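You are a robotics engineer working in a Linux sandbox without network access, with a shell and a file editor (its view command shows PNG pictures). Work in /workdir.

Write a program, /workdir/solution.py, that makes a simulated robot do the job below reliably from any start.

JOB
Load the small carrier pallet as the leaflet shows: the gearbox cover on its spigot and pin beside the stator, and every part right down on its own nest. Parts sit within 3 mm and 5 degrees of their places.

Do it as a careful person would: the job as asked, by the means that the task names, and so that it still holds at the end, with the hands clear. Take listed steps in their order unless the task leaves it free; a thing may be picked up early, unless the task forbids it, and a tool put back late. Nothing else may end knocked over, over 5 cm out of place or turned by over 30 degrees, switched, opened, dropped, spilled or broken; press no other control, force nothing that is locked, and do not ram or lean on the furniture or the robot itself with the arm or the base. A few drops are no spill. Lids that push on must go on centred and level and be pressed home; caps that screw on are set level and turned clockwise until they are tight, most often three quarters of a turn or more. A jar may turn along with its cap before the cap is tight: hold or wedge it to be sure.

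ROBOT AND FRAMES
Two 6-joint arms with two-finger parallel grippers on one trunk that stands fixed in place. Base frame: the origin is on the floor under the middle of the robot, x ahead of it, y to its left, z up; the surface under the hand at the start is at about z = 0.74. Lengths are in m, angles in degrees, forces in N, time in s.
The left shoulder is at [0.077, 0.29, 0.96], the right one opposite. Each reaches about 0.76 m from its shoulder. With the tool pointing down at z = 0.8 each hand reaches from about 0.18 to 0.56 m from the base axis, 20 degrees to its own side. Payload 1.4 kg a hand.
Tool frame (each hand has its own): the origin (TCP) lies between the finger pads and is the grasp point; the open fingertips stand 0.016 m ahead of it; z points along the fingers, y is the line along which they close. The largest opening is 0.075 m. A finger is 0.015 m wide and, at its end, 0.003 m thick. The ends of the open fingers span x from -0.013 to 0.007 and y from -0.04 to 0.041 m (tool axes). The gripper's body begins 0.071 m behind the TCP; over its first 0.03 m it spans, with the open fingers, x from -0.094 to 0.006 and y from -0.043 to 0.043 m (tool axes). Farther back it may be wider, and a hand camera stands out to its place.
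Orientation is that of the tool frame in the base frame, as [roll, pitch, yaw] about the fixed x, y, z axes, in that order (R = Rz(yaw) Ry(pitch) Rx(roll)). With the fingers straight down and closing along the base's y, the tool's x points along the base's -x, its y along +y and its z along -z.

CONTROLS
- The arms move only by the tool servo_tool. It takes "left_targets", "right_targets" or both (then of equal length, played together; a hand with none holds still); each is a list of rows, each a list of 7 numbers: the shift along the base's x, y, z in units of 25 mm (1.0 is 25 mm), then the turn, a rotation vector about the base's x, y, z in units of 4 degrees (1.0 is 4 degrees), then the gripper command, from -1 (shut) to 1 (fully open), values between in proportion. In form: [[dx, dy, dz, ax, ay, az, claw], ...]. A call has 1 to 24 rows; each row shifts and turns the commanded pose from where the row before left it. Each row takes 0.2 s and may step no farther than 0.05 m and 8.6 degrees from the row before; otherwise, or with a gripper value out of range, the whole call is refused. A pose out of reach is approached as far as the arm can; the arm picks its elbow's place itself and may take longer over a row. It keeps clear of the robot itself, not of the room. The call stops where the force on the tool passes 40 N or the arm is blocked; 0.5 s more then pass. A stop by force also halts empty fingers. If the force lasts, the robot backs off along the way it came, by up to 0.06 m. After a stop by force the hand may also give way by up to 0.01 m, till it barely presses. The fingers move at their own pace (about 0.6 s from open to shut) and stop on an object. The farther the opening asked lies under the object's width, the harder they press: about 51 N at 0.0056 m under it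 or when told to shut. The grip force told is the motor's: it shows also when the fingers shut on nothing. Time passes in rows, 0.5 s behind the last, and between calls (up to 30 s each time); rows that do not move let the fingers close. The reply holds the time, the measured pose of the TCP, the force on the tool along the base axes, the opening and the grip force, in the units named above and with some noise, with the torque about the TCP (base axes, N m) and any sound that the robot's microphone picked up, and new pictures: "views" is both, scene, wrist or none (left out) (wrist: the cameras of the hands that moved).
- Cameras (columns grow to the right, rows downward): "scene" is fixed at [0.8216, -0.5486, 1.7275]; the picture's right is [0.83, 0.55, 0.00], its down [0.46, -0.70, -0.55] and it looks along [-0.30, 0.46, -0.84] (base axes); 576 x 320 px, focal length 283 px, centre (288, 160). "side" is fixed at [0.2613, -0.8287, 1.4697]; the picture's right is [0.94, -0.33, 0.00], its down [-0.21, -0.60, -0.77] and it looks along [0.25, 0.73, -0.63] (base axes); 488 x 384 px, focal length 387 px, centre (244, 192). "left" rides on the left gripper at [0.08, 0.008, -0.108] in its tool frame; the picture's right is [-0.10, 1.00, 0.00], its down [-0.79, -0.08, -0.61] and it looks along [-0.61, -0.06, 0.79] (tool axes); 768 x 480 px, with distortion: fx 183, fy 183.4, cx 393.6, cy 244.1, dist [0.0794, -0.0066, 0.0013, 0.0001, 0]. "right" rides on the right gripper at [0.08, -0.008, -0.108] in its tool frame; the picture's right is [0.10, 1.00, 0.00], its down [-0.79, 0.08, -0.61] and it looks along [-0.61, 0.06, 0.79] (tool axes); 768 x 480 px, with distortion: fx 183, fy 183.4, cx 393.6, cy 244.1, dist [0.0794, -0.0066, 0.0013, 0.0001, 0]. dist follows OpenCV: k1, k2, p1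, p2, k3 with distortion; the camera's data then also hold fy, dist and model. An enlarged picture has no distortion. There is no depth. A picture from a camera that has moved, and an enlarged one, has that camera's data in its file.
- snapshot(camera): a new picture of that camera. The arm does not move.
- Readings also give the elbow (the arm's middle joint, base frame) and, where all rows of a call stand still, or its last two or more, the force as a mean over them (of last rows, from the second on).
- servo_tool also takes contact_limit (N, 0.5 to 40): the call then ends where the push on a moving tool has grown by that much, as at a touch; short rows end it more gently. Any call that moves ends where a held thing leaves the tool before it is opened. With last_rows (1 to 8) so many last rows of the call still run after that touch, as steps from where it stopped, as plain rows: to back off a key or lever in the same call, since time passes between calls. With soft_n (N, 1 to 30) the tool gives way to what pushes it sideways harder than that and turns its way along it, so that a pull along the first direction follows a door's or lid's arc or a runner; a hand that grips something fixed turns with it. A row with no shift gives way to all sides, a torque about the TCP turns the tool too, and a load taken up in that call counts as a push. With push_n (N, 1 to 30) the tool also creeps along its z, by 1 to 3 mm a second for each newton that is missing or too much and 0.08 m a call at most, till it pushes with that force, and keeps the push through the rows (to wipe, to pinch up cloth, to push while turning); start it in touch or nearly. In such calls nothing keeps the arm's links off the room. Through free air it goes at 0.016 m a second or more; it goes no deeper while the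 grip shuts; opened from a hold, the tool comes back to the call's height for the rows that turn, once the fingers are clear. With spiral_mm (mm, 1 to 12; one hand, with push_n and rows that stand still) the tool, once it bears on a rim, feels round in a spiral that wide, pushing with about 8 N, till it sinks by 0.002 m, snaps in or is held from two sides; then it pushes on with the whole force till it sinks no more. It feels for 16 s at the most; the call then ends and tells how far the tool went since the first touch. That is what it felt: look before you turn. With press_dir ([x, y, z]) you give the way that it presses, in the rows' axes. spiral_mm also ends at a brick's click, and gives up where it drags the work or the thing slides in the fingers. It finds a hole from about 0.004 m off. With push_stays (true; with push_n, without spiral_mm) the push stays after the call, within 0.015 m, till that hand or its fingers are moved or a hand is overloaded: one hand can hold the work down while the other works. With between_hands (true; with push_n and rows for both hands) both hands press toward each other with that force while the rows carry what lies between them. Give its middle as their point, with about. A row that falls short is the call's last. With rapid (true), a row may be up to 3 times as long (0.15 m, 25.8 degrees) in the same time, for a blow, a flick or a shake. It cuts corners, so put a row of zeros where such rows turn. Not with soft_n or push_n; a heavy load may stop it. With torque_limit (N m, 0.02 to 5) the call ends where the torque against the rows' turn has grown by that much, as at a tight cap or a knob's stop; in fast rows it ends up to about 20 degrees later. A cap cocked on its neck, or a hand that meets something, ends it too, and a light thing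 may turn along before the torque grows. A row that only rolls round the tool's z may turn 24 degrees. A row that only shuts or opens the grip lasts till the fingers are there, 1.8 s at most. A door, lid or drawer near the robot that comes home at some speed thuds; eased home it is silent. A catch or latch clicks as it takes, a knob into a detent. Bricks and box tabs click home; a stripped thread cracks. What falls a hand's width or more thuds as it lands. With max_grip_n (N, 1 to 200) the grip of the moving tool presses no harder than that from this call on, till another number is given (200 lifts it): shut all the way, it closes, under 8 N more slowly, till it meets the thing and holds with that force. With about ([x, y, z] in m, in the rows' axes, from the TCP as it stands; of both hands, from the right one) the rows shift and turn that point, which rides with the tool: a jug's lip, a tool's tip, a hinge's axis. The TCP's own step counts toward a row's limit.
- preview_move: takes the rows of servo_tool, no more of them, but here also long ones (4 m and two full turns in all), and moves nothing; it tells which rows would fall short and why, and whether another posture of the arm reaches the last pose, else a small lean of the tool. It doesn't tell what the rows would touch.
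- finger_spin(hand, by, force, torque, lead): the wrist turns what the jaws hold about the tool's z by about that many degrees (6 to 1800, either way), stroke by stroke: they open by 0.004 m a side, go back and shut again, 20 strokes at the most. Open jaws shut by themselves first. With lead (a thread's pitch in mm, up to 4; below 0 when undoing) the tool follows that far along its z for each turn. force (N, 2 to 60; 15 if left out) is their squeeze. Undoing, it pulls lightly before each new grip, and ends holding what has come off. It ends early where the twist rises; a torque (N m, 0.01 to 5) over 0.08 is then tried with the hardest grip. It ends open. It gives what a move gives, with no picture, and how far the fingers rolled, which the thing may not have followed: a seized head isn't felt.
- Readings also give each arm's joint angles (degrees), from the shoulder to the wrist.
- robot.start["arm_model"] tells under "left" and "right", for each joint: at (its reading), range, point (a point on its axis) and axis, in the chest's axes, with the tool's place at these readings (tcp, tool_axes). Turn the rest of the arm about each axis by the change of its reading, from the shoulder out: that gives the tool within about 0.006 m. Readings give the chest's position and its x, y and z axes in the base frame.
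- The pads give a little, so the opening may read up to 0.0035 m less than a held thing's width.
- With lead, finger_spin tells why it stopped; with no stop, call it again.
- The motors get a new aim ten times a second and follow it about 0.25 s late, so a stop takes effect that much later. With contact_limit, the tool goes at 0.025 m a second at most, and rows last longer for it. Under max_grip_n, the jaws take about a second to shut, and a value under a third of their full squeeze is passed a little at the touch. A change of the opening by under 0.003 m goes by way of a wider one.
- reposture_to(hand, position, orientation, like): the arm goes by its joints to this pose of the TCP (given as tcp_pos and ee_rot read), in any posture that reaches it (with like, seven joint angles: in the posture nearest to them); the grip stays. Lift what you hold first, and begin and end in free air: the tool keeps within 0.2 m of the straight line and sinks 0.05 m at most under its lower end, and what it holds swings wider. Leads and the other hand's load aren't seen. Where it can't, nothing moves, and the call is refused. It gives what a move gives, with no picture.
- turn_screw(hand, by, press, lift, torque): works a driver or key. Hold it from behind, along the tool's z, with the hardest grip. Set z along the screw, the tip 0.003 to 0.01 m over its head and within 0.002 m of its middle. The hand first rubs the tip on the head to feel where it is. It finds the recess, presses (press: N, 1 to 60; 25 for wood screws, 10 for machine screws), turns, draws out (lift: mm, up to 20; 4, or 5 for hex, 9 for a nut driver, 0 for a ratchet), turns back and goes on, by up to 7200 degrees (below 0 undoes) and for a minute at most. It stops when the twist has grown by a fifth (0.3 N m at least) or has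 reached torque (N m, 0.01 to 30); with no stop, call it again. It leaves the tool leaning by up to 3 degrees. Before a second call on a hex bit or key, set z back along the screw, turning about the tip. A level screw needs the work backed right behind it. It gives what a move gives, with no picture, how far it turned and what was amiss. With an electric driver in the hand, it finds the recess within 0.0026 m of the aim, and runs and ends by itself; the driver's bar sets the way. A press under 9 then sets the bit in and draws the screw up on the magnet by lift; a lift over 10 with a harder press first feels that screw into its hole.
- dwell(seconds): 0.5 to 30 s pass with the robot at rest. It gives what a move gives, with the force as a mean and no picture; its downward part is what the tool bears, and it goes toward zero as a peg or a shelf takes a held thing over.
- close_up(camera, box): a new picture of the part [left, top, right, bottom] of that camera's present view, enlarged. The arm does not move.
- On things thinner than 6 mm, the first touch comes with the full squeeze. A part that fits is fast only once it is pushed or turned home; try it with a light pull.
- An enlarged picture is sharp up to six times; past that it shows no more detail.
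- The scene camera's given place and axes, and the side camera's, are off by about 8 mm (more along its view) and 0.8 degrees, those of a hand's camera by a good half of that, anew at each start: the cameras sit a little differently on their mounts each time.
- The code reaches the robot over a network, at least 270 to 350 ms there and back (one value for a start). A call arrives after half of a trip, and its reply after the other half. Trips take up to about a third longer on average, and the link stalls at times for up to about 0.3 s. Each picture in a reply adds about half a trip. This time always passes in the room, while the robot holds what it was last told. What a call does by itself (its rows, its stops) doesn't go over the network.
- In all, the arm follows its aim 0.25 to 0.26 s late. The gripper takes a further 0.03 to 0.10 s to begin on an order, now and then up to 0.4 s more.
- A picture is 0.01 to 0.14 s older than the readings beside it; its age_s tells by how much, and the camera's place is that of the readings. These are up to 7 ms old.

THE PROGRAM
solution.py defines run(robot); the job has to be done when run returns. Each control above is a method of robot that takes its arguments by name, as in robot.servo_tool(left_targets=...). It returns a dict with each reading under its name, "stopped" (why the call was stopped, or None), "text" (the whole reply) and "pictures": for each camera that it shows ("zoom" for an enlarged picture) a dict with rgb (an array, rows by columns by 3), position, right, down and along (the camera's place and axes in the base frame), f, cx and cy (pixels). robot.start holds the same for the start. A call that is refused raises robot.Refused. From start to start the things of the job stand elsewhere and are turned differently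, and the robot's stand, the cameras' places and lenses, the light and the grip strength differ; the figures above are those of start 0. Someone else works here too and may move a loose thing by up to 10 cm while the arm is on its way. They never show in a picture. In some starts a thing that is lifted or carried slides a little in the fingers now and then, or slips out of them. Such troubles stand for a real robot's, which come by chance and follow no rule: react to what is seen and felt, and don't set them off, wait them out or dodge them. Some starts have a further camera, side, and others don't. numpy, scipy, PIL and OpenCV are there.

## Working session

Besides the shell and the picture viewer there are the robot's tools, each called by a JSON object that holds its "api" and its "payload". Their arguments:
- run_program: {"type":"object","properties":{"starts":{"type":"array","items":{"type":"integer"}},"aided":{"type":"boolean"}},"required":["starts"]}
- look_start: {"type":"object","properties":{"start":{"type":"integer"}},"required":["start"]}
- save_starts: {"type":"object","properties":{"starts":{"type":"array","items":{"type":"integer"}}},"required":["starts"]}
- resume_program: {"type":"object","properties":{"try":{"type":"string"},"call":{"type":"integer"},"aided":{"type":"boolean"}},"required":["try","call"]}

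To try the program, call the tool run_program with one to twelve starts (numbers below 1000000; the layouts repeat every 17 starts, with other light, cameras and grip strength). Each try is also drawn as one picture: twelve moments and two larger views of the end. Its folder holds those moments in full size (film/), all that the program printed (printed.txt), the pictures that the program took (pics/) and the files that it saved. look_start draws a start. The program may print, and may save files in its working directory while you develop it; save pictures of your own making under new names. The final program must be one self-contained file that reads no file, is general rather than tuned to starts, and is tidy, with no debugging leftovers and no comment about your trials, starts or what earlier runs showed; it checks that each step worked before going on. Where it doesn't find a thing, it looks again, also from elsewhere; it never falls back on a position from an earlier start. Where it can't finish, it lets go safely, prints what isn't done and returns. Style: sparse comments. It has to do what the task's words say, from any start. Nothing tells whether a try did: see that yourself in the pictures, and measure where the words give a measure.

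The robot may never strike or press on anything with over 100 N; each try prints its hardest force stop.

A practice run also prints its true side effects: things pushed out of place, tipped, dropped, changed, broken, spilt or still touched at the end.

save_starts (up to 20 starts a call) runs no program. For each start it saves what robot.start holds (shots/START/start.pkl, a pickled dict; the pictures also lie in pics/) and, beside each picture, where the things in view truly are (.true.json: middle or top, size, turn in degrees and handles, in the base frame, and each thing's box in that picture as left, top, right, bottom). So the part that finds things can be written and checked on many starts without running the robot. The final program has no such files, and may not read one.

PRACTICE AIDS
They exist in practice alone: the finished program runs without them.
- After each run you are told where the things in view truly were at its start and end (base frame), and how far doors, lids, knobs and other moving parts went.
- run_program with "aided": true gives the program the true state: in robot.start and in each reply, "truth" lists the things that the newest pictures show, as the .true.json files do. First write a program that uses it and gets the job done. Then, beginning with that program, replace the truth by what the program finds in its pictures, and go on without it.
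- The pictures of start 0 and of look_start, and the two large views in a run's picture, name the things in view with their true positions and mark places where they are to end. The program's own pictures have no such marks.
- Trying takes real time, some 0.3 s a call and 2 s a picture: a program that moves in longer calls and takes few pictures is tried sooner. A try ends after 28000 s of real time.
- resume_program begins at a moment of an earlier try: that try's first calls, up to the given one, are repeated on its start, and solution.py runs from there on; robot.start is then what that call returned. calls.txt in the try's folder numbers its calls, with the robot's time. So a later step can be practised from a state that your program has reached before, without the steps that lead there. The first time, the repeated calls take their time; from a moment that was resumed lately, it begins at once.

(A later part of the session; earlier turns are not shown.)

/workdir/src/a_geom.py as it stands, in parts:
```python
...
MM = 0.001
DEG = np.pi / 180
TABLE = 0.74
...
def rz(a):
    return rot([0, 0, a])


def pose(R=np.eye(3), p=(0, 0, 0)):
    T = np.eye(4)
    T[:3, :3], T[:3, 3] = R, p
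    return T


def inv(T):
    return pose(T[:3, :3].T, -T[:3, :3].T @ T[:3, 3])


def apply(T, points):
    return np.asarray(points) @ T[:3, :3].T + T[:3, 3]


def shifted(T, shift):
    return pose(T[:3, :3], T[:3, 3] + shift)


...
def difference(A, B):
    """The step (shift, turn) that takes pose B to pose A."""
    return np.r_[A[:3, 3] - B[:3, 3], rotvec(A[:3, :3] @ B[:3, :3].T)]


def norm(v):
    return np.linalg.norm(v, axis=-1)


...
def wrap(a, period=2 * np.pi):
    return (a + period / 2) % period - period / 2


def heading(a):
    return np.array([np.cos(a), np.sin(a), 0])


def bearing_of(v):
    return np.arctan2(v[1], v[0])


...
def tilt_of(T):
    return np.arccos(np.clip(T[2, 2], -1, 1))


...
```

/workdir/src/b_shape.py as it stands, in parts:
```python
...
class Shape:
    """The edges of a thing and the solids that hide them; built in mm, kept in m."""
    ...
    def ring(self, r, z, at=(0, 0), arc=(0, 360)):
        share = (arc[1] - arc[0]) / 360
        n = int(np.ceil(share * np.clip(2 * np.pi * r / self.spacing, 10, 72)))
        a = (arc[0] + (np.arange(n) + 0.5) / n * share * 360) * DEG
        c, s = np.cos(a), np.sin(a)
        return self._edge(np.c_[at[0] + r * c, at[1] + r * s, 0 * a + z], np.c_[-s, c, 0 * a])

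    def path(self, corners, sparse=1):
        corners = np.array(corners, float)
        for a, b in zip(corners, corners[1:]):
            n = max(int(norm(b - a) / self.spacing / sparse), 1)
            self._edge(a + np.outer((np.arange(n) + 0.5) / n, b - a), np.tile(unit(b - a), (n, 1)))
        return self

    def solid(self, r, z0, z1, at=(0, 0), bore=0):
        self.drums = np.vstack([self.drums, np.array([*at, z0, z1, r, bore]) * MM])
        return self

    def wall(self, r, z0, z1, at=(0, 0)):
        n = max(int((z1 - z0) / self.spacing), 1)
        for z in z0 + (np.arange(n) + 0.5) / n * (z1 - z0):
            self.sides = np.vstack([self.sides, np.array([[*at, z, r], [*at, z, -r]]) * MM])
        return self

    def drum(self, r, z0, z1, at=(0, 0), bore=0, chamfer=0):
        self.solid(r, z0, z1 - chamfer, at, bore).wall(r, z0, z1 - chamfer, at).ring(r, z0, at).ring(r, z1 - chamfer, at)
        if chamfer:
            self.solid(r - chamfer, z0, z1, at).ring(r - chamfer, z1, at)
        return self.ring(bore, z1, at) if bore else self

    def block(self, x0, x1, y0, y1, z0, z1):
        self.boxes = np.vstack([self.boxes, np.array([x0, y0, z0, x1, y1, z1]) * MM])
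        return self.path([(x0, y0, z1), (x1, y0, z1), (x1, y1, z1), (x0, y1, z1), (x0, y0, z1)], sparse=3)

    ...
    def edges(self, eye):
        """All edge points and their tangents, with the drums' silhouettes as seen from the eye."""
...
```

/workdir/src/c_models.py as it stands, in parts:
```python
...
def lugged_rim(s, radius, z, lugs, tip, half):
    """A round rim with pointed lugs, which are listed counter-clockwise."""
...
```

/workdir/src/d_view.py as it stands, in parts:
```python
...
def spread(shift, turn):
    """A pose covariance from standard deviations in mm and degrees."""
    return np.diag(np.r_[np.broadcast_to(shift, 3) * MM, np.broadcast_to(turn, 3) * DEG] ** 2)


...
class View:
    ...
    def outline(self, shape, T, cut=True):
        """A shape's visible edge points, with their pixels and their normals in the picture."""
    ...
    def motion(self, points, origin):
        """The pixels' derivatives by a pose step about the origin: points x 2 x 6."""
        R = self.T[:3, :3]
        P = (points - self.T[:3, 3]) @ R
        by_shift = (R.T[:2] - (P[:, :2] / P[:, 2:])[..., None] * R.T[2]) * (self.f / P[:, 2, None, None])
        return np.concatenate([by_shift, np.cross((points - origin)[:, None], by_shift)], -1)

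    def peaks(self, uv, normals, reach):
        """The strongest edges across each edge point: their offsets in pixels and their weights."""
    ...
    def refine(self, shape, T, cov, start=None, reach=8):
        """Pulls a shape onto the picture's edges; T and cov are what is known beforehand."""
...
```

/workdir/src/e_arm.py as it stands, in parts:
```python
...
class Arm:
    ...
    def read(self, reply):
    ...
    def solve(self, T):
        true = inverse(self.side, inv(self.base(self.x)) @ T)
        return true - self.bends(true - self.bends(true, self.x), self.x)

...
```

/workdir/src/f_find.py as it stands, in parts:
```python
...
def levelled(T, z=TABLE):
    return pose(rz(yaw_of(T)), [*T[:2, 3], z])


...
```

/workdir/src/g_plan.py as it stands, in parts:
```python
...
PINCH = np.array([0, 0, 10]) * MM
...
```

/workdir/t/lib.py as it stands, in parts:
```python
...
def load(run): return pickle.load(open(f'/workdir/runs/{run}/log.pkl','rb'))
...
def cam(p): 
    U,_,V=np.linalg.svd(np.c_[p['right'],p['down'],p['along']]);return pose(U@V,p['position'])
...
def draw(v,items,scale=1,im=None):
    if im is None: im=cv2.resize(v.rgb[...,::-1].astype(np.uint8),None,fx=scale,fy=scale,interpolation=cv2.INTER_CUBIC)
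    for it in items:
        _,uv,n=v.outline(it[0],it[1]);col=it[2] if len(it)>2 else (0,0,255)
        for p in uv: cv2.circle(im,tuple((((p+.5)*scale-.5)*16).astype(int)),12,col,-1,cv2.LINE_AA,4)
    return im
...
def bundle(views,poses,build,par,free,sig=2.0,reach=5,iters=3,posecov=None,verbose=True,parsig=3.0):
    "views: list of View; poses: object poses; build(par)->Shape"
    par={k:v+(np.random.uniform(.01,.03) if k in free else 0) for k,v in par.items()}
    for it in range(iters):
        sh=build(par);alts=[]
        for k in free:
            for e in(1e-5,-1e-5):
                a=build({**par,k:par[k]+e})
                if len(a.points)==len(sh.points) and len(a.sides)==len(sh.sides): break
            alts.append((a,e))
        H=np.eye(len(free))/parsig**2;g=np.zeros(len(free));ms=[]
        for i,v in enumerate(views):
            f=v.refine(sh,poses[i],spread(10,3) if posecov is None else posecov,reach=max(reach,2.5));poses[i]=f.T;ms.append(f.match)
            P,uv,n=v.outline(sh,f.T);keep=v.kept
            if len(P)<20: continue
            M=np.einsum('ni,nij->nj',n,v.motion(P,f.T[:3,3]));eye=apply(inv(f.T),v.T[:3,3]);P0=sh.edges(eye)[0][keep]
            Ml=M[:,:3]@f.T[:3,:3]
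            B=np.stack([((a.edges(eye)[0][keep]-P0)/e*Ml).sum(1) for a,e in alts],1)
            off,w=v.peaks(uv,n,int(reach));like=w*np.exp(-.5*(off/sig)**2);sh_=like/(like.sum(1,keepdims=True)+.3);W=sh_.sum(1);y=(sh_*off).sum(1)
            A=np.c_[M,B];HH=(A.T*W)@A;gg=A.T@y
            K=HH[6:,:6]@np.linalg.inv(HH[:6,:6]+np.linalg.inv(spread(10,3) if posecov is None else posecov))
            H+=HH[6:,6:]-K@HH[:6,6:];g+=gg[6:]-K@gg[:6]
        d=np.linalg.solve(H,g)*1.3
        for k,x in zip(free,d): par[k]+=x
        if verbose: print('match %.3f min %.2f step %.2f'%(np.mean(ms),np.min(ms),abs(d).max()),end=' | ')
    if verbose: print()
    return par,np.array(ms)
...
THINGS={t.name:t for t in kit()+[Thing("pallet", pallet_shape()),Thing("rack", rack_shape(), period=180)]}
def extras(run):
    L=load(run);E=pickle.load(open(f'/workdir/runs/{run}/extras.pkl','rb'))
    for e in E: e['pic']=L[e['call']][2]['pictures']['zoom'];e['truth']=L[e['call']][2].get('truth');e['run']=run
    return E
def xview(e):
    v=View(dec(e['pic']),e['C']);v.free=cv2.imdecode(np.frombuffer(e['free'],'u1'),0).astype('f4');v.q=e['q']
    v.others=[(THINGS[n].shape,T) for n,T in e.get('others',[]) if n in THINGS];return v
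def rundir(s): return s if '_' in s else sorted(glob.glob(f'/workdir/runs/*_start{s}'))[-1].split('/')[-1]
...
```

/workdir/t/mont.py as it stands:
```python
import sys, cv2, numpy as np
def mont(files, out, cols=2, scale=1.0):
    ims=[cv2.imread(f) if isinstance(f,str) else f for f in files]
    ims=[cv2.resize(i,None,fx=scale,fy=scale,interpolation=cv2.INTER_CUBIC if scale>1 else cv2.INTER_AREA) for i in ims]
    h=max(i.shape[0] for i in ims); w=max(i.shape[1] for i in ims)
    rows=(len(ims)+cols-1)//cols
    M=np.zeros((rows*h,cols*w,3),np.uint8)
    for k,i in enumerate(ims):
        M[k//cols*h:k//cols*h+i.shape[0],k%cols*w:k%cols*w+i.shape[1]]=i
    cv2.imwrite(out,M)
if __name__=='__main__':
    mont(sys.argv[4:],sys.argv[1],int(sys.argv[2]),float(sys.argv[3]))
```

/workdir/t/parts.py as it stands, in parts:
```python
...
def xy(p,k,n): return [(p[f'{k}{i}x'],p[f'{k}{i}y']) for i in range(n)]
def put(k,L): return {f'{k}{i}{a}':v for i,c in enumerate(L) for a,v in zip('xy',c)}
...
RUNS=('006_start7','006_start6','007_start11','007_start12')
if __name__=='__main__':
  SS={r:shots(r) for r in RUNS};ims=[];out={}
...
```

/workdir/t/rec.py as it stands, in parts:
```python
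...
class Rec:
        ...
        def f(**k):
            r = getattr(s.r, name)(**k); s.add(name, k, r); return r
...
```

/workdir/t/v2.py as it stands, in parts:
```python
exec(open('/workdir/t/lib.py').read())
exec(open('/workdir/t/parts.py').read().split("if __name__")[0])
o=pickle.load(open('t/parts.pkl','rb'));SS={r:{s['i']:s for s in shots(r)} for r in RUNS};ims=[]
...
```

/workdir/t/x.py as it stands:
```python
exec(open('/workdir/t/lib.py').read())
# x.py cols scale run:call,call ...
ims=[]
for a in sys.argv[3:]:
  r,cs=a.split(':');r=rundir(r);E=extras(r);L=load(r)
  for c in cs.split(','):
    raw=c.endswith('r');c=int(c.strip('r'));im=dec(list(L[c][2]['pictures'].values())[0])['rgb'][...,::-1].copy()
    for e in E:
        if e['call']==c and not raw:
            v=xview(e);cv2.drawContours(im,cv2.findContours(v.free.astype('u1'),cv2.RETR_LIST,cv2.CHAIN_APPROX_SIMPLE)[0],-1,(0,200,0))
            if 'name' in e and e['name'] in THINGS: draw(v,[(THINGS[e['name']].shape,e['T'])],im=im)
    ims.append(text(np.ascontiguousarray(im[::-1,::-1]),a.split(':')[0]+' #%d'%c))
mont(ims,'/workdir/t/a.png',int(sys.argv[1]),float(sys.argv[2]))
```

```bash
cd /workdir; grep -v -e tap -e down runs/013_start12/out.txt | awk '/^plan/{p=($2=="cover"||$2=="pinion"||$2=="wide")} p||/seek|STOP|HITCH|settle|slid|lifted|seated|plan/' | cut -c1-150; echo; grep -v -e tap -e down runs/013_start14/out.txt | awk '/^plan/{p=($2=="stator"||$2=="pinion"||$2=="shield")} p||/seek|STOP|HITCH|settle|seated|plan/' | cut -c1-150
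```

```text
  #27 seek 0.82 stator m0.83 n478 [0.6 -0. -0.6 -0.1 -0.2 -0. ] truth [647. -331.] 0 -16.0 0
  #28 seek 0.45 gear m0.22 n170 [0.8 1. -3.5 1.2 -0.4 0. ] truth [317. -120.] 0 159.0 0
  #29 seek 0.72 rotor m0.66 n133 [-0.2 -0.1 0. -0.3 0.2 0. ] truth [548. -180.] 0 -91.0 0
  #33 seek 0.71 rack m0.50 n230 [-1.3 -2.5 0. 0.4 3.9 0.2]
  #34 seek 0.70 gear m0.66 n163 [0.3 1.5 -2.3 0.5 0.3 -0. ] truth [317. -120.] 0 159.0 0
  #35 seek 0.85 wide bearing m0.68 n260 [-0.4 0.3 1.1 -0.1 -0.2 -0. ] truth [469. -420.] 0 -128.0 0
  #36 seek 0.91 narrow bearing m0.71 n199 [-0. 0.7 1.7 -0.7 -0.5 -0. ] truth [388. -457.] 0 -121.0 0
  #37 seek 0.62 pinion m0.72 n139 [-1.1 -0.2 3.8 -0. -0.4 -0. ] truth [443. -344.] 0 83.0 0
  #45 seek 0.60 cover m0.62 n549 [0.5 0. -0. -0.1 -0.1 0. ] truth [766. 403.] 0 -13.0 0
  #46 seek 0.66 shield m0.66 n378 [0.3 -0.1 -0.4 -0.1 0.3 0. ] truth [501. 391.] 0 59.0 0
plan cover left 4.4/3.1 tilt 50 w 0.04 [68.7 105. 37.9] [6. 73. 43. 10. -10. -6.] [-7. 55. 67. 19. 37. 41.]
  #51 sight cover m0.57 n555 [1.1 -1.2 -5.9 -0.2 0.7 0.1] truth [766. 403.] 0 -13.0 0
  #54 sight cover m0.52 n573 [1.5 -0.2 5.2 -0.2 0.3 -0.1] truth [766. 403.] 0 -13.0 0
  slid [-4.9 -0.6 -16.4 -0.5 1.7 -0.1]
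  shut [0.8 -0.6 0.5 -0.2 -0.3 -0.1] 38.699999999999996
  lifted [-0.9 -0.5 -3.6 -0. 0.2 -0. ] [-0.1 -3.8 -2.1 -1.7 -0.2 -0.2] [0. 1.2 0.8 2.7 0.1 0.1]
  #62 held w38.7 cover m0.51 n523 [-0.3 0.6 0.3 -0.2 0.2 -0.2] truth [765. 403.] 28 -13.0 0
  #66 pallet m0.67 n667 [0.2 -0. 0. 0. 0.1 0.1]
  #67 held w38.7 cover m0.51 n523 [-0.2 0.2 0.1 0.2 0.1 -0.1] truth [641. 135.] 86 -89.0 1
  #70 pallet m0.62 n574 [0.1 0. 0.4 0.1 0.1 0.1]
  #71 held w38.7 cover m0.53 n524 [-0. 0. 0. 0. -0. 0.] truth [640. 133.] 54 -91.0 0
  #92 pallet m0.55 n531 [-0.2 0. -0.7 0.2 0.2 -0.1]
  #93 held w38.7 cover m0.52 n526 [0.1 -1. 0.2 -1.7 -0.3 -0.4] truth [640. 134.] 36 -91.0 3
  seated [0. -3.2 1.5 -3.2 0.4 -0.7]
  #97 pallet m0.67 n673 [-0.1 -0.9 0.4 -0.1 -0.1 0. ]
  #98 sight cover m0.57 n618 [0.3 -1.3 0.1 -0.3 -0.1 -0.1] truth [640. 133.] 38 -90.0 0
plan stator right 5.2/3.3 tilt 45 w 0.03 [68.7 -104.9 27.1] [-13. 67. 52. 25. -33. -43.] [28. 67. 44. 42. 39. 53.]
  slid [-3.9 0.6 -12.7 0.1 0.9 -0.1]
  settle 12 [-6.8 0.3 -8.1 0.4 2.2 -0.7]
  lifted [5.5 -0.6 13. -0.3 -1.8 0.1] [0.1 -5.3 -2.9 -1. -1.8 0.7] [0. 1.6 0.9 1.6 1.7 -0.7]
  settle 12 [-0.7 1.8 12. 0.4 -0.6 0.3]
  seated [-0. 0.7 -1.3 -0.2 0.3 0.8]
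plan rotor right 1.4/1.4 tilt 15 w 0.054 [-83. -69.9 24. ] [13. 56. 64. 48. -13. -53.] [33. 55. 60. 47. 0. 1.]
  slid [-2. -2.8 -9.5 -0.3 0.8 -0.1]
  lifted [2.4 0.5 10.4 0.3 -1.3 0. ] [0. -4.8 -1.5 0.4 -0. -0. ] [0. 0.9 0.5 0.2 0. 0. ]
  settle 8 [0.2 0.5 1.3 0.1 -0.3 0.1]
  seated [-0.5 -0.4 0. -0.4 0.5 -0.2]
plan gear left 1.3/1.1 tilt 15 w 0.03 [-51. 8.1 29.9] [-60. 53. 72. 36. -1. 0.] [-29. 57. 58. 46. -1. 1.]
  slid [-1.2 1.8 -8.9 0.7 0.5 -0.1]
  lifted [1. -1.6 6.8 -0.7 -0.4 0.1] [0.1 -3.5 -1.6 0.9 0.1 0.1] [0. 0.3 0.2 0.2 0. -0. ]
  seated [1.5 -0.9 2. 0. 0. 0.1]
plan shield left 1.1/0.9 tilt 5 w 0.0302 [-75. 118.1 33.9] [13. 51. 75. 47. -6. -55.] [-22. 48. 73. 53. 3. 59.]
  slid [-1.6 -0.1 -8. -0.2 0.6 -0.1]
  lifted [-1.8 -0.8 1.4 -0.1 0.1 0. ] [-0.1 -2.9 -1.3 1.3 0.1 -0.2] [0. 0.4 0.2 -0. -0.1 0. ]
  seated [0.5 -1.9 -1.4 -0.7 -0.4 -0.6]
plan wide bearing right 2.5/2.5 tilt 10 w 0.047 [-49.1 -147.9 30. ] [-17. 45. 91. 31. 0. 0.] [24. 60. 55. 52. 0. 1.]
  #318 sight wide bearing m0.06 n258 [11.4 8. 0.7 -0.3 -0.2 0. ] truth [459. -472.] 0 -128.0 0
HITCH wide bearing it is not where it was
plan narrow bearing right 2.5/2.5 tilt 5 w 0.035 [-113. -147.9 30.1] [-27. 39. 104. 29. 0. 1.] [27. 51. 73. 48. 0. 4.]
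  slid [-3.3 0.7 -7.7 0.3 0.7 -0.1]
  lifted [-3. 1.6 -0.5 0.1 0.3 0.1] [0.1 -2.2 -0.9 1.1 0.1 0.1] [0. 0.1 0.1 -0. -0. 0. ]
  seated [0.5 0.3 -0.8 -0.1 -0.1 0.1]
plan pinion right 1.1/0.6 tilt 15 w 0.0136 [-114.9 8.1 24. ] [-7. 29. 110. 23. 1. 0.] [42. 62. 44. 55. 0. 0.]
  #367 sight pinion m0.65 n139 [-1.5 -0.3 3. 0. 0.8 -0. ] truth [443. -344.] 0 83.0 0
  #371 sight pinion m0.64 n145 [-0.8 0.9 -1.6 0.1 1. -0. ] truth [443. -344.] 0 83.0 0
  slid [-2.3 0.5 -7.3 0. 0.9 0. ]
  shut [-0.9 0. 0.2 -0.1 0.1 -0.1] 13.0
  lifted [-2.8 0.5 1.2 0. 0.2 0.1] [0.1 -2.4 -1.3 1.4 0. 0. ] [0. 0.2 0.1 0.1 -0. 0. ]
  #379 held w13.0 pinion m0.56 n74 [1.2 0. -0.2 -0.1 -0.1 -0. ] truth [445. -344.] 28 83.0 0
  #382 pallet m0.64 n437 [-0. 0.1 0.1 0.1 -0. 0. ]
  #383 held w13.0 pinion m0.49 n74 [-0.2 0.1 0.1 0.2 0.1 0. ] truth [461. 60.] 71 132.0 1
  #386 pallet m0.66 n394 [-0. 0.2 0.5 0.1 -0.1 0. ]
  #387 held w13.0 pinion m0.54 n74 [-0.1 -0. -0.2 -0.2 0.4 -0. ] truth [456. 58.] 39 133.0 1
  #408 pallet m0.65 n378 [-0.2 -0.3 -1. -0.1 -0. -0. ]
  #409 held w13.0 pinion m0.47 n72 [-0.3 -0.2 1.2 1.1 -1. 0. ] truth [460. 64.] 38 133.0 1
  seated [4.4 4.4 16.6 1.8 -1.8 -0.1]
  #413 pallet m0.61 n471 [0.2 0.5 -0.1 -0.1 0.1 0. ]
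  #414 sight pinion m0.10 n140 [9.1 1.3 3.1 -0.5 0.3 0. ] truth [281. -10.] -3 41.0 90
HITCH pinion it is not where it was
cpu 76

  #27 seek 0.77 stator m0.85 n506 [0.6 0.4 -0.5 -0.1 0. 0. ] truth [726. -250.] 0 116.0 0
  #28 seek 0.47 gear m0.21 n169 [0.8 1. -0.2 -0.1 -0.3 0. ] truth [354. -192.] 0 16.0 0
  #29 seek 0.73 rotor m0.77 n202 [-0.3 0.6 -0.5 0.1 0.2 -0. ] truth [587. -186.] 0 -171.0 0
  #33 seek 0.72 rack m0.54 n219 [-2.6 -0.6 1.8 1.7 4.5 1.2]
  #34 seek 0.77 gear m0.71 n183 [0.5 0.8 -1.6 -0.4 -0.8 0. ] truth [354. -192.] 0 16.0 0
  #35 seek 0.94 narrow bearing m0.78 n196 [-1. -0.2 4.6 0. 0.6 0. ] truth [377. -292.] 0 -2.0 0
  #36 seek 0.78 pinion m0.83 n148 [0.2 0.4 -0.2 0.2 -0.3 -0. ] truth [292. -324.] 0 -59.0 0
  #40 seek 0.57 shield m0.52 n380 [0.2 0.8 -0.7 0.2 -0. -0.2] truth [322. 384.] 0 82.0 0
  #41 seek 0.92 wide bearing m0.67 n258 [0.2 -0.5 2.5 0.5 -0.4 -0. ] truth [297. 15.] 0 -100.0 0
  #46 seek 0.46 cover m0.55 n586 [-0.6 0.2 1. 0. 0.5 0.1] truth [617. 448.] 0 -93.0 0
plan cover left 1.9/1.9 tilt 30 w 0.04 [68.7 105. 37.9] [18. 61. 56. 32. 8. 12.] [-10. 60. 49. 40. -7. -16.]
  seated [0.2 -0.3 -0.1 0.1 0.6 -0. ]
plan stator right 13.6/4.6 tilt 45 w 0.03 [-40. -540. 0.] [2. 74. 41. 20. 8. 13.] [-29. 52. 80. 22. -40. -51.]
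  #91 sight stator m0.79 n496 [1.8 -2.5 -0. -0.2 -0.1 -0.4] truth [726. -250.] 0 116.0 0
  #94 sight stator m0.68 n483 [-0.1 1.2 1.1 -0.1 -0.2 0.1] truth [726. -250.] 0 116.0 0
  slid [-5.9 -0.1 -18.4 -0.2 1.8 0.1]
  settle 12 [-8.4 1.7 -13.2 0.6 3.9 -0.1]
  shut [-10.6 -3.3 -18.1 0. 4.7 -0.8] 10.1
  lifted [3.7 0.1 8.2 -0. -1.3 0.1] [0. -5.2 -3. -2.8 -0.4 0.6] [0. 1.9 1.1 3.4 0.4 -0.7]
  #110 held w9.6 stator m0.25 n469 [9.3 -6.9 -6.6 -6.7 -3.8 -7.6] truth [728. -255.] -2 99.0 10
HITCH stator it does not show in the fingers
plan rotor right 1.3/1.2 tilt 20 w 0.054 [-83. -70. 24.] [11. 61. 56. 42. -2. 2.] [37. 58. 54. 46. -2. 1.]
  settle 8 [-1.3 -1.1 -0.9 -0.2 0.3 -0. ]
  settle 12 [2.3 1.5 1.6 0.4 -0.5 -0.1]
  seated [-0.8 -0.6 -0. 0. 0.1 0.1]
plan gear left 1.8/1.1 tilt 25 w 0.03 [-51. 8.1 29.9] [-59. 65. 52. 37. 0. -5.] [-23. 44. 85. 24. 0. -5.]
  seated [1.9 -0.9 -0.9 -0.1 -0.2 -0. ]
plan wide bearing right 2.7/2.6 tilt 15 w 0.047 [-49.1 -147.9 30. ] [52. 37. 106. 20. -2. 3.] [28. 62. 52. 50. -2. 2.]
  seated [0.7 0.7 -0.8 -0.2 0.3 -0.2]
plan narrow bearing right 2.6/2.5 tilt 5 w 0.035 [-113. -147.9 30.1] [1. 33. 115. 26. -1. 1.] [31. 59. 59. 57. 0. 15.]
  seated [0.6 0.4 -1.1 -0.1 0. -0.1]
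plan pinion right 2.1/0.7 tilt 25 w 0.0136 [-114.9 8.1 24. ] [-15. 3. 147. 19. -24. -62.] [45. 60. 50. 43. -1. 5.]
  #311 sight pinion m0.65 n147 [-3.8 -3.6 1. -0.1 0.4 -0. ] truth [292. -324.] 0 -59.0 0
  #315 sight pinion m0.66 n152 [-0.7 -0.2 -0.6 -0.2 0.5 -0. ] truth [292. -324.] 0 -59.0 0
  slid [-2.3 0.7 -4.3 0.3 0.8 -0.2]
  shut [-0.9 0.3 -0.3 0.1 0.2 0. ] 13.0
  lifted [-0.1 0.2 1.1 -0.1 -0.2 0. ] [0.1 -1.6 -1.5 1.2 -0.1 0.2] [0. 0.1 0.1 0.1 0.2 -0. ]
  #324 held w13.0 pinion m0.46 n88 [1.1 -0. -0.1 0.1 -0.2 -0. ] truth [292. -325.] 29 -59.0 0
  #327 pallet m0.76 n628 [0.3 -0.4 -0.1 0. -0.1 -0.1]
  #328 held w13.0 pinion m0.47 n87 [0.1 0.1 0.1 0.2 0. 0. ] truth [451. 116.] 70 -67.0 1
  #335 pallet m0.75 n608 [-0.7 1. 0.2 0.1 -0. 0.1]
  #336 held w13.0 pinion m0.48 n86 [0.1 0.1 -0.1 0. -0.2 0. ] truth [457. 107.] 38 -68.0 1
  settle 11 [-0.4 -0.5 -0.1 -0.2 0.1 0. ]
  #362 pallet m0.76 n585 [-0.3 -0.2 -0.6 -0.1 0. 0.1]
  #363 held w13.0 pinion m0.41 n91 [-1.5 -1.3 0.8 0.6 -0.3 -0. ] truth [461. 116.] 37 -68.0 3
  seated [5.6 5.9 16.5 2.3 -1.9 -0.1]
  #367 pallet m0.74 n699 [-0.3 0.2 0.1 -0. 0. 0.1]
  #368 sight pinion m0.13 n139 [-1.2 -6.3 -11.9 0.4 1.4 -0. ] truth [406. 84.] -10 -81.0 142
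HITCH pinion it is not where it was
cpu 84
```

```bash
cd /workdir && awk '/^plan/{p=($2=="pinion")} p' runs/013_start12/out.txt | sed -n '/#387/,$p' | grep -v tap | head -9;  awk '/^plan/{p=($2=="pinion")} p' runs/013_start14/out.txt | sed -n '/#336/,$p' | grep -v tap | head -9; awk '/^plan/{p=($2=="rotor")} p' runs/013_start14/out.txt | grep down;  awk '/^plan/{p=($2=="cover")} p' runs/013_start12/out.txt | grep down; python3 t/x.py 2 .8 14:94,110r,336,335r
```

```text
  #387 held w13.0 pinion m0.54 n74 [-0.1 -0. -0.2 -0.2 0.4 -0. ] truth [456. 58.] 39 133.0 1
   down 14 [2.6 2.8 16.9 0.4 -0.3 -0. ]
   down 11 [2.5 2.9 17. 0.5 -0.4 -0. ]
   down 8 [2.5 2.7 16.6 0.4 -0.4 -0.1]
   down 5 [2.5 2.7 15.6 0.3 -0.3 -0.1]
   down 2 [3.4 3.5 15.1 0.5 -0.5 -0. ]
   down -1 [4.1 4.2 15. 0.8 -0.8 -0.1]
   down -4 [4.3 4.4 14.7 0.7 -0.7 -0. ]
  #408 pallet m0.65 n378 [-0.2 -0.3 -1. -0.1 -0. -0. ]
  #336 held w13.0 pinion m0.48 n86 [0.1 0.1 -0.1 0. -0.2 0. ] truth [457. 107.] 38 -68.0 1
  settle 11 [-0.4 -0.5 -0.1 -0.2 0.1 0. ]
   down 14 [0.3 0.7 16.3 0.2 -0.1 -0. ]
   down 11 [0.5 0.9 16. 0.2 -0.2 -0. ]
   down 8 [3.8 4.1 16. 0.9 -0.8 -0.1]
   down 5 [3.8 4.1 15.6 0.8 -0.7 -0.1]
   down 2 [3.9 4.3 14.9 0.8 -0.7 -0. ]
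   down -1 [6.6 7.2 15.1 1.5 -1.4 -0. ]
   down -4 [6.8 7.3 14.9 1.7 -1.6 -0. ]
   down 18 [-1.1 -0.4 17.1 -0.2 0.4 0.1]
   down 15 [0.2 0.6 16.4 0. 0.1 0.2]
   down 12 [-0.5 -0. 13.5 0. 0.1 0.1]
   down 9 [-0.8 -0.2 7.9 -0.1 0.2 0. ]
   down 6 [-0.8 -0.3 5.2 -0. 0.2 0.1]
   down 3 [-0.8 -0.4 1.7 0. 0.1 0.1]
   down -0 [-0.8 -0.4 0. 0. 0.1 0.1]
   down -3 [-0.7 -0.3 -0.3 0. 0.1 0. ]
   down 16 [-0.3 0.1 16.2 0. 0.1 0. ]
   down 12 [-0.5 -1. 12.6 -0.3 0.2 -0.1]
   down 10 [-0.4 -0.9 11.9 -0.2 0.2 -0.1]
   down 7 [-0.4 -1.6 11.4 -0.4 0.3 -0.2]
   down 4 [-1.4 -1.5 5.2 -0.3 0.7 -0.2]
   down 1 [-1.6 -1.2 1.9 -0.3 1. -0.1]
   down -2 [-1.3 -1.5 1.2 -1.2 0.8 -0.2]
   down -5 [-1.1 -1.9 0.7 -1.4 0.7 -0.2]
```

View /workdir/t/a.png

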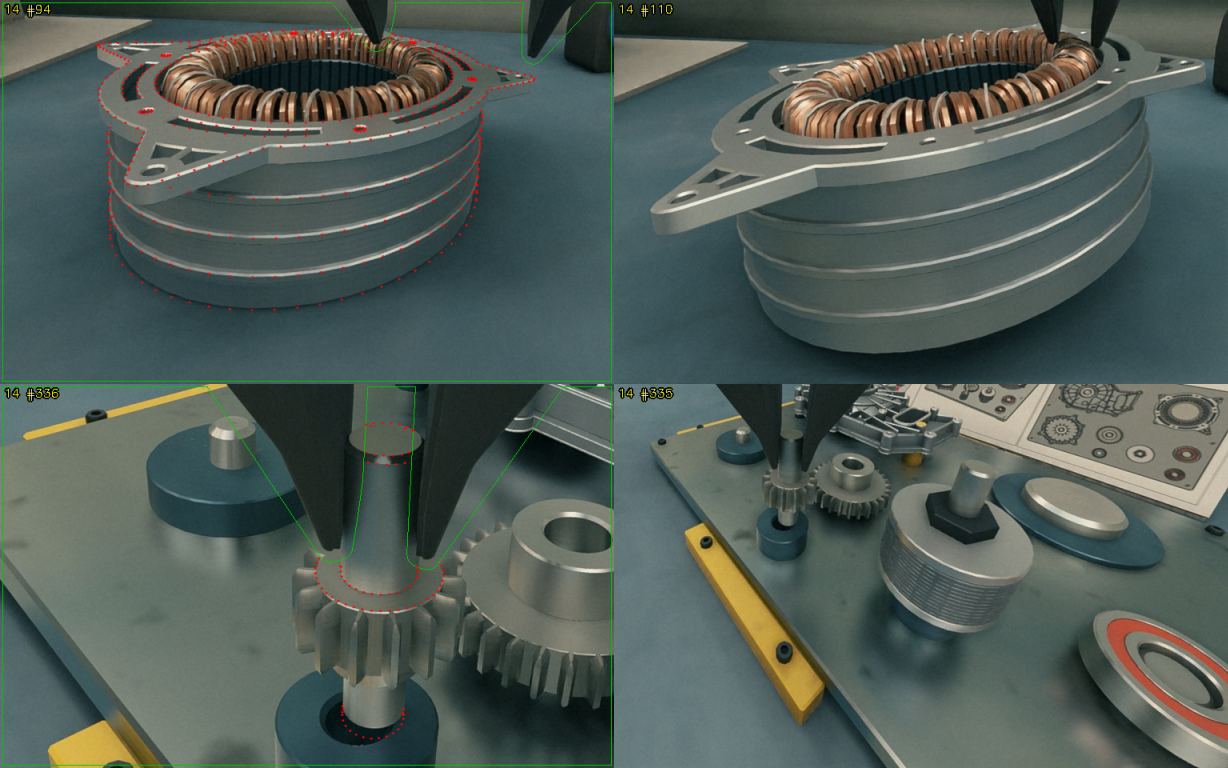

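```bash
cd /workdir && grep -h -e sight -e rack runs/013_start14/out.txt | cut -c1-40 | tr '\n' ';'; python3 t/x.py 3 .62 14:311,33,$(grep -h 'sight gear' runs/013_start14/out.txt | head -1 | cut -d'#' -f2 | cut -d' ' -f1),$(grep -h 'sight rotor' runs/013_start14/out.txt | head -1 | cut -d'#' -f2 | cut -d' ' -f1),$(grep -h 'held .* wide' runs/013_start14/out.txt | head -1 | cut -d'#' -f2 | cut -d' ' -f1) 12:$(grep -h 'held .* shield' runs/013_start12/out.txt | head -1 | cut -d'#' -f2 | cut -d' ' -f1)
```

```text
  #33 seek 0.72 rack m0.54 n219 [-2.6 -0;  #51 sight cover m0.57 n650 [1.4 -0.2 -;  #53 sight cover m0.52 n622 [-0.2 0.8 -;  #88 sight cover m0.52 n643 [0.2 -0.2 -;  #91 sight stator m0.79 n496 [1.8 -2.5 ;  #94 sight stator m0.68 n483 [-0.1 1.2 ;  #115 sight rotor m0.77 n198 [1. -0.1 1;  #125 sight rotor m0.76 n196 [-0.4 -0.2;  #175 sight rotor m0.66 n196 [-0.2 -0.1;  #179 sight gear m0.58 n171 [1.1 -1.6 -;  #181 sight gear m0.52 n168 [-2.7 -1.7 ;  #223 sight gear m0.54 n169 [0.4 -0.3 -;  #226 sight wide bearing m0.64 n259 [-0;  #230 sight wide bearing m0.64 n259 [0.;  #264 sight wide bearing m0.66 n259 [0.;  #266 sight narrow bearing m0.73 n198 [;  #269 sight narrow bearing m0.67 n198 [;  #309 sight narrow bearing m0.75 n198 [;  #311 sight pinion m0.65 n147 [-3.8 -3.;  #315 sight pinion m0.66 n152 [-0.7 -0.;  #368 sight pinion m0.13 n139 [-1.2 -6.;
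```

View /workdir/t/a.png

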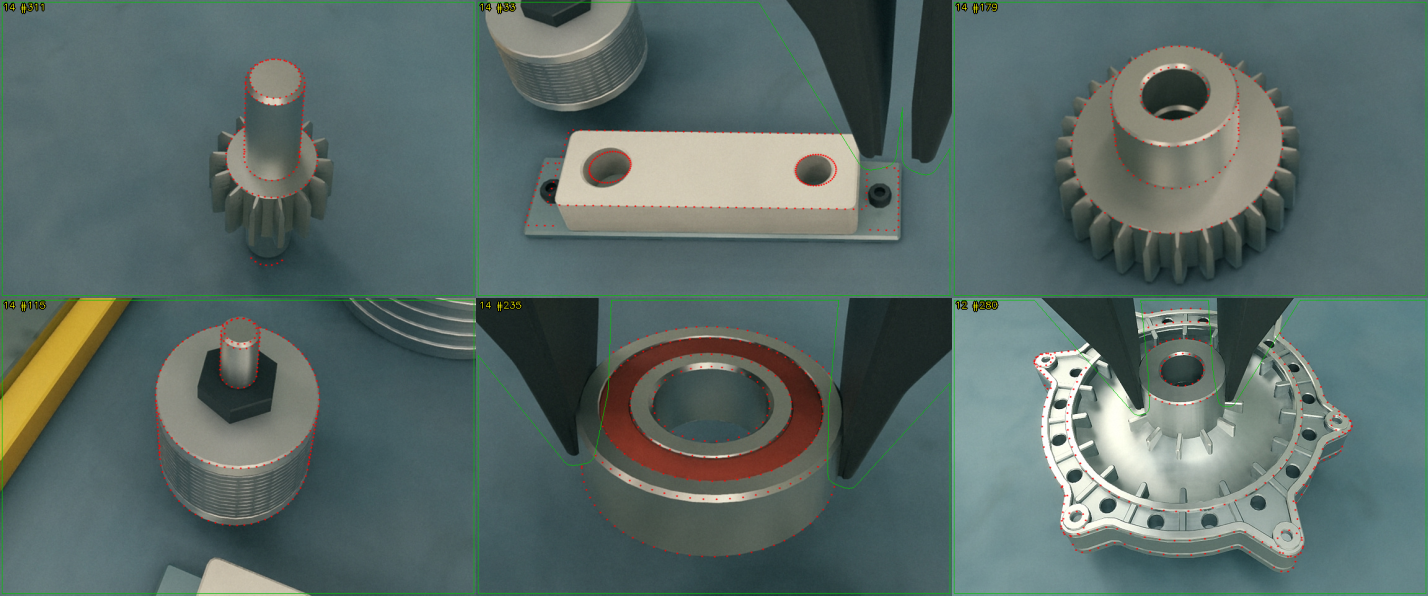

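```bash
cd /workdir && cat > t/parts2.py <<'E'
exec(open('/workdir/t/parts.py').read().split("M={")[0])
def bearing(p): return Shape(2).drum(p['R'],p['z0'],p['h'],chamfer=p['c']).ring(p['s1'],p['h']).ring(p['s0'],p['zs']).ring(p['b'],p['h'])
def gear(p): return Shape(2).solid(29,0,p['z1']-2).ring(p['root'],p['z1']).drum(p['R'],p['z2'],p['h'],bore=p['b'],chamfer=p['c'])
def pinion(p): return Shape(1.5).drum(p['r0'],p['z0'],15).solid(14.5,16,p['z1']-3).solid(p['root'],15,p['z1']).ring(p['root'],p['z1']).drum(p['r'],p['z1'],p['h'],chamfer=p['c'])
def rotor(p): return Shape(2).drum(p['r0'],p['zb'],p['z0']).drum(p['R'],p['z0'],p['z1'],chamfer=p['C']).solid(11.5,p['z1'],p['zn']).drum(p['r'],p['zn'],p['h'],chamfer=p['c'])
def stator(p):
    s=Shape().solid(51,0,40,bore=29).solid(p['R'],p['h']-4,p['h'],bore=29).ring(p['Ri'],p['h']).ring(p['Rf'],p['zf'])
    L=xy(p,'l',4);lugged_rim(s,p['R'],p['h'],L,p['lr'],p['a'])
    for l in L: s.solid(3,37,41,l)
    for k in range(3): s.ring(p[f'r{k}'],p[f'z{k}'])
    for k,(a,b) in enumerate([(1,10),(11,19),(20,28),(29,37)]): s.wall(p['w']+k*p['dw'],a,b)
    for a in np.arange(6)*60+p['ph']: s.ring(p['hr'],p['h'],p['hR']*heading(a*DEG)[:2]).ring(p['s0'],p['h'],arc=(a+11,a+49)).ring(p['s1'],p['h'],arc=(a+11,a+49))
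    return s
def shield(p):
    s=Shape().solid(p['R']-.5,0,p['z']-.5).drum(p['r'],p['zh'],p['h'],bore=p['b']).ring(p['R1'],p['z'])
    L=xy(p,'l',6);lugged_rim(s,p['R'],p['z'],L,p['lr'],p['a']);lugged_rim(s,p['Rb'],p['z0'],L,p['lr'],p['a'])
    for l in np.array(L): s.ring(p['lh'],p['zl'],l).solid(3.7,0,15.2,l).solid(7,0,15.2,l*(1-6/norm(l)))
    return s
def cover(p):
    s=Shape().solid(59,0,18).solid(40,0,25).solid(28,0,18,(-22,-75)).solid(24,0,18,(0,-82)).solid(24,0,18,(-34,-45)).drum(p['r'],p['zh'],p['h'],bore=p['b']).ring(p['yr'],p['yz'],(p['yx'],p['yy']))
    for c in xy(p,'l',11): s.drum(p['lr'],p['z0'],p['z'],c,bore=p['lh'])
    a,b=xy(p,'s',2);r=p['s1']
    s.ring(r,p['sz'],a,(-85,95)).ring(r,p['sz'],b,(95,275))
    for sg in(-1,1): s.path([(a[0],a[1]+sg*r,p['sz']),(b[0],b[1]+sg*r,p['sz'])])
    return s.path([(-20,p['u0'],p['uz']),(p['ux'],p['u0'],p['uz']),(p['ux'],p['u1'],p['uz']),(-20,p['u1'],p['uz'])])
def rack(p):
    s=Shape(1).block(-p['a'],p['a'],-p['b'],p['b'],0,p['h']).block(-p['A'],p['A'],-p['B'],p['B'],0,p['z'])
    for y in -1,1: s.drum(3.56,p['z'],p['z']+3.6,(0,y*p['s']))
    return s
M={'wide bearing':(bearing,dict(R=23.5,z0=.8,h=14,c=.8,s1=19.6,s0=14.2,zs=13.5,b=10.8),['h']),
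'narrow bearing':(bearing,dict(R=17.5,z0=.6,h=11,c=.7,s1=14.6,s0=10.7,zs=10.6,b=8.1),['h']),
'gear':(gear,dict(root=25,z1=12.4,z2=12.4,R=15,h=26,b=8.3,c=.8),['h']),
'pinion':(pinion,dict(r0=6,z0=2,z1=34,root=11.3,r=7,h=60,c=1),['h']),
'rotor':(rotor,dict(r0=8,zb=1,z0=23.1,R=27,z1=57,C=1,zn=64.5,r=6,h=84,c=1),['h','r0','zb']),
'stator':(stator,dict(h=41,R=56,Ri=44,Rf=52.5,zf=.5,z0=10,z1=19,z2=28,r0=53.5,r1=54,r2=54.3,w=52.7,dw=.3,lr=3.3,ph=-3.5,hr=1.5,hR=50.3,s0=48.1,s1=51.2,a=14.5,**put('l',[(54.5,-43.3),(32.4,59.6),(-51.6,38.2),(-46.7,-58.7)])),['ph']),
'shield':(shield,dict(R=51.5,Rb=51.2,z=15.7,z0=1.9,r=15.1,zh=15,h=32,b=7.4,R1=42.8,lr=3.7,lh=3.6,zl=16.1,a=10.7,**put('l',[(59.1,-15.7),(28,48.8),(-35.3,49.8),(-55.7,7.6),(-34.9,-50),(32.6,-45.8)])),['h','l0y']),
'cover':(cover,dict(r=19.9,zh=29.2,h=45,b=16.4,lr=5.4,z0=.5,z=18,lh=1.8,yr=4.2,yz=24.6,yx=-25.1,yy=-97.7,s1=10.1,sz=21.6,u0=19.7,u1=-18.8,ux=-55.5,uz=29.3,**put('s',[(5.7,-81),(-27.4,-83)]),**put('l',[(65.3,-7),(51.6,-40.5),(29.4,-109.1),(-25,-107.7),(-55.1,-85.2),(-61.2,-26.9),(-59.8,26.8),(-36.5,54.6),(-2.1,65.6),(33,56.8),(58.1,30.7)])),['h','l3x']),
'rack':(rack,dict(a=16,b=57,h=21,A=17,B=71,z=3,s=64),[])}
def bundle2(D,build,par,free,sig,reach,iters):
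    par={k:v+(np.random.uniform(.01,.03) if k in free else 0) for k,v in par.items()}
    for it in range(iters):
        sh=build(par);alts=[]
        for k in free:
            for e in(1e-5,-1e-5):
                a=build({**par,k:par[k]+e})
                if len(a.points)==len(sh.points) and len(a.sides)==len(sh.sides): break
            alts.append((a,e))
        H=np.eye(len(free));g=np.zeros(len(free))
        for d in D:
            v=d['v'];f=v.refine(sh,d['T0'],d['cov'],d['T'],max(reach,2.5));d['T']=f.T;d['m']=f.match
            P,uv,n=v.outline(sh,f.T);keep=v.kept
            if len(P)<20: continue
            Mo=np.einsum('ni,nij->nj',n,v.motion(P,f.T[:3,3]));eye=apply(inv(f.T),v.T[:3,3]);P0=sh.edges(eye)[0][keep];Ml=Mo[:,:3]@f.T[:3,:3]
            B=np.stack([((a.edges(eye)[0][keep]-P0)/e*Ml).sum(1) for a,e in alts],1)
            off,w=v.peaks(uv,n,int(reach));like=w*np.exp(-.5*(off/sig)**2);s_=like/(like.sum(1,keepdims=True)+.3);W=s_.sum(1);y=(s_*off).sum(1)
            A=np.c_[Mo,B];HH=(A.T*W)@A;gg=A.T@y;I=np.linalg.inv(d['cov']);gg[:6]+=I@difference(d['T0'],f.T)
            K=HH[6:,:6]@np.linalg.inv(HH[:6,:6]+I);H+=HH[6:,6:]-K@HH[:6,6:];g+=gg[6:]-K@gg[:6]
        for k,x in zip(free,np.linalg.solve(H,g)*1.3): par[k]+=x
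    return par
if __name__=='__main__':
  E=[e for r in sys.argv[1].split(',') for e in extras(rundir(r))];ims=[]
  for name in sys.argv[2:] or M:
    build,par,fix=M[name];D=[];th=THINGS[name];nh=0
    for e in E:
        if e.get('name')!=name or e['match']<.45: continue
        held=e['tag'].startswith('held');nh+=held
        if held and nh%3!=1: continue
        v=xview(e);v.others=[o for o in v.others if o[0] is not th.shape];T=e['T'];z=TABLE+(th.nest[2,3] if T[2,3]>TABLE+.015 and name!='rack' else 0)
        ray=T[:3,3]-v.T[:3,3];T0=T if held else levelled(shifted(T,ray*(z-T[2,3])/ray[2]),z)
        D.append(dict(v=v,T=T0,T0=T0,cov=spread(3,2) if held else spread((5,5,.12),(.08,.08,3)),m0=e['match'],held=held))
    free=[k for k in par if k not in fix]
    for sg,re,n in((3,8,3),(2,5,3),(1.2,4,4)): par=bundle2(D,build,par,free,sg,re,n)
    sh=build(par);F=[d['v'].refine(sh,d['T'],spread(5,2),reach=5) for d in D]
    print(name,len(D),'m %.2f -> %.2f'%(np.mean([d['m0'] for d in D]),np.mean([f.match for f in F])),'dz',' '.join('%.1f'%((f.T[2,3]-d['T0'][2,3])/MM) for f,d in zip(F,D) if not d['held']),' '.join('%s=%.1f'%kv for kv in par.items()))
    ims.append(draw(D[1]['v'],[(sh,F[1].T)])[::-1,::-1])
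  mont(ims,'/workdir/t/a.png',3,.62)
E
time python3 t/parts2.py 12,14
```

```text
wide bearing 7 m 0.63 -> 0.76 dz -0.7 0.7 -0.7 0.6 0.6 R=23.4 z0=0.8 h=14.0 c=0.8 s1=19.5 s0=14.3 zs=13.6 b=11.0
narrow bearing 11 m 0.68 -> 0.75 dz 0.7 -0.2 -0.4 1.5 1.5 -0.9 -1.0 1.4 R=17.4 z0=0.8 h=11.0 c=0.8 s1=14.5 s0=10.7 zs=10.7 b=8.5
gear 10 m 0.60 -> 0.74 dz -0.5 -1.8 -0.7 1.1 -0.0 0.6 0.1 1.2 root=25.4 z1=11.7 z2=12.4 R=15.0 h=26.0 b=8.5 c=0.5
pinion 9 m 0.63 -> 0.70 dz 2.4 1.0 -0.4 1.2 -0.7 -0.9 r0=6.1 z0=1.0 z1=33.2 root=11.3 r=6.9 h=60.0 c=1.0
rotor 11 m 0.68 -> 0.79 dz -0.4 -1.2 -0.6 -0.0 -0.7 2.5 1.4 0.1 r0=8.0 zb=1.0 z0=22.4 R=27.0 z1=55.5 C=0.0 zn=63.5 r=6.0 h=84.0 c=1.0
stator 8 m 0.71 -> 0.73 dz -0.3 -1.0 -0.2 -0.8 0.4 0.7 1.3 h=41.2 R=55.5 Ri=43.6 Rf=52.4 zf=2.0 z0=11.4 z1=20.3 z2=29.2 r0=54.2 r1=54.1 r2=54.1 w=53.8 dw=0.0 lr=4.4 ph=-3.5 hr=1.2 hR=49.8 s0=47.8 s1=50.7 a=14.3 l0x=52.7 l0y=-41.9 l1x=31.3 l1y=57.8 l2x=-49.9 l2y=36.8 l3x=-45.2 l3y=-56.9
shield 7 m 0.60 -> 0.63 dz 1.7 0.1 -2.1 0.5 -0.1 R=50.6 Rb=50.4 z=15.5 z0=3.3 r=14.7 zh=14.1 h=32.0 b=7.5 R1=42.3 lr=4.1 lh=3.5 zl=16.3 a=11.1 l0x=57.2 l0y=-15.7 l1x=27.4 l1y=47.1 l2x=-34.2 l2y=48.6 l3x=-54.2 l3y=7.4 l4x=-34.3 l4y=-48.8 l5x=31.7 l5y=-44.8
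cover 11 m 0.54 -> 0.53 dz 0.0 -0.3 -0.7 0.0 0.2 -0.3 -0.5 0.5 r=19.9 zh=29.5 h=45.0 b=16.2 lr=5.3 z0=0.7 z=18.4 lh=1.8 yr=4.2 yz=24.4 yx=-24.4 yy=-97.5 s1=10.0 sz=23.5 u0=20.4 u1=-17.8 ux=-56.1 uz=31.2 s0x=5.4 s0y=-79.3 s1x=-28.8 s1y=-81.4 l0x=64.7 l0y=-6.9 l1x=51.2 l1y=-40.2 l2x=29.4 l2y=-108.6 l3x=-25.0 l3y=-107.1 l4x=-54.8 l4y=-84.7 l5x=-61.0 l5y=-26.5 l6x=-59.8 l6y=26.7 l7x=-36.5 l7y=54.2 l8x=-2.3 l8y=65.3 l9x=32.7 l9y=56.5 l10x=57.4 l10y=30.6
rack 2 m 0.52 -> 0.62 dz 0.2 -0.2 a=15.8 b=54.6 h=27.4 A=15.8 B=69.4 z=8.6 s=63.3
real	0m29.692s
user	0m35.400s
sys	0m0.432s
```

```bash
cd /workdir && cat > t/an13.py <<'E'
exec(open('/workdir/t/lib.py').read())
np.set_printoptions(precision=1)
for r in sys.argv[1:]:
    r=rundir(r);L=load(r)
    for e in extras(r):
        if e.get('name')=='stator' and e['tag'].startswith('held'):
            side=L[e['call']][1]['camera'];M=inv(read(L[0][2],side))@cam(L[0][2]['pictures'][side])
            G=inv(e['prior'])@e['C']@inv(M);H=inv(e['T'])@e['C']@inv(M)
            for X in G,H:
                a=bearing_of(X[:3,2]);Y=pose(rz(-a))@X
                print(r,e['call'],e['tag'],'tilt %.0f'%(180-tilt_of(Y)/DEG),'pinch',apply(Y,PINCH)/MM,'lugs',np.array([wrap(bearing_of(np.array(l))-a) for l in [(52.7,-41.9),(31.3,57.8),(-49.9,36.8),(-45.2,-56.9)]])/DEG)
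            break
E
python3 t/an13.py 012_start11 12 14; python3 t/x.py 2 .7 012_start11:89r 12:$(grep -h 'held .* stator' runs/013_start12/out.txt | head -1 | cut -d'#' -f2 | cut -d' ' -f1)r
```

```text
012_start11 89 held w27.9 tilt 35 pinch [  3.5 -39.1  30.3] lugs [ -28.8   71.2  153.3 -118.8]
012_start11 89 held w27.9 tilt 35 pinch [  2.3 -37.9  30.1] lugs [ -29.6   70.5  152.5 -119.5]
013_start12 120 held w25.0 tilt 47 pinch [ 18.5 -44.5  39.8] lugs [ -2.9  97.2 179.2 -92.8]
013_start12 120 held w25.0 tilt 45 pinch [  5.6 -43.3  41.3] lugs [ -14.9   85.1  167.1 -104.9]
013_start14 110 held w9.6 tilt 50 pinch [  6.9 -36.9  53.1] lugs [174.5 -85.4  -3.4  84.6]
013_start14 110 held w9.6 tilt 46 pinch [ -3.  -37.5  55.7] lugs [160.8 -99.1 -17.1  70.8]
```

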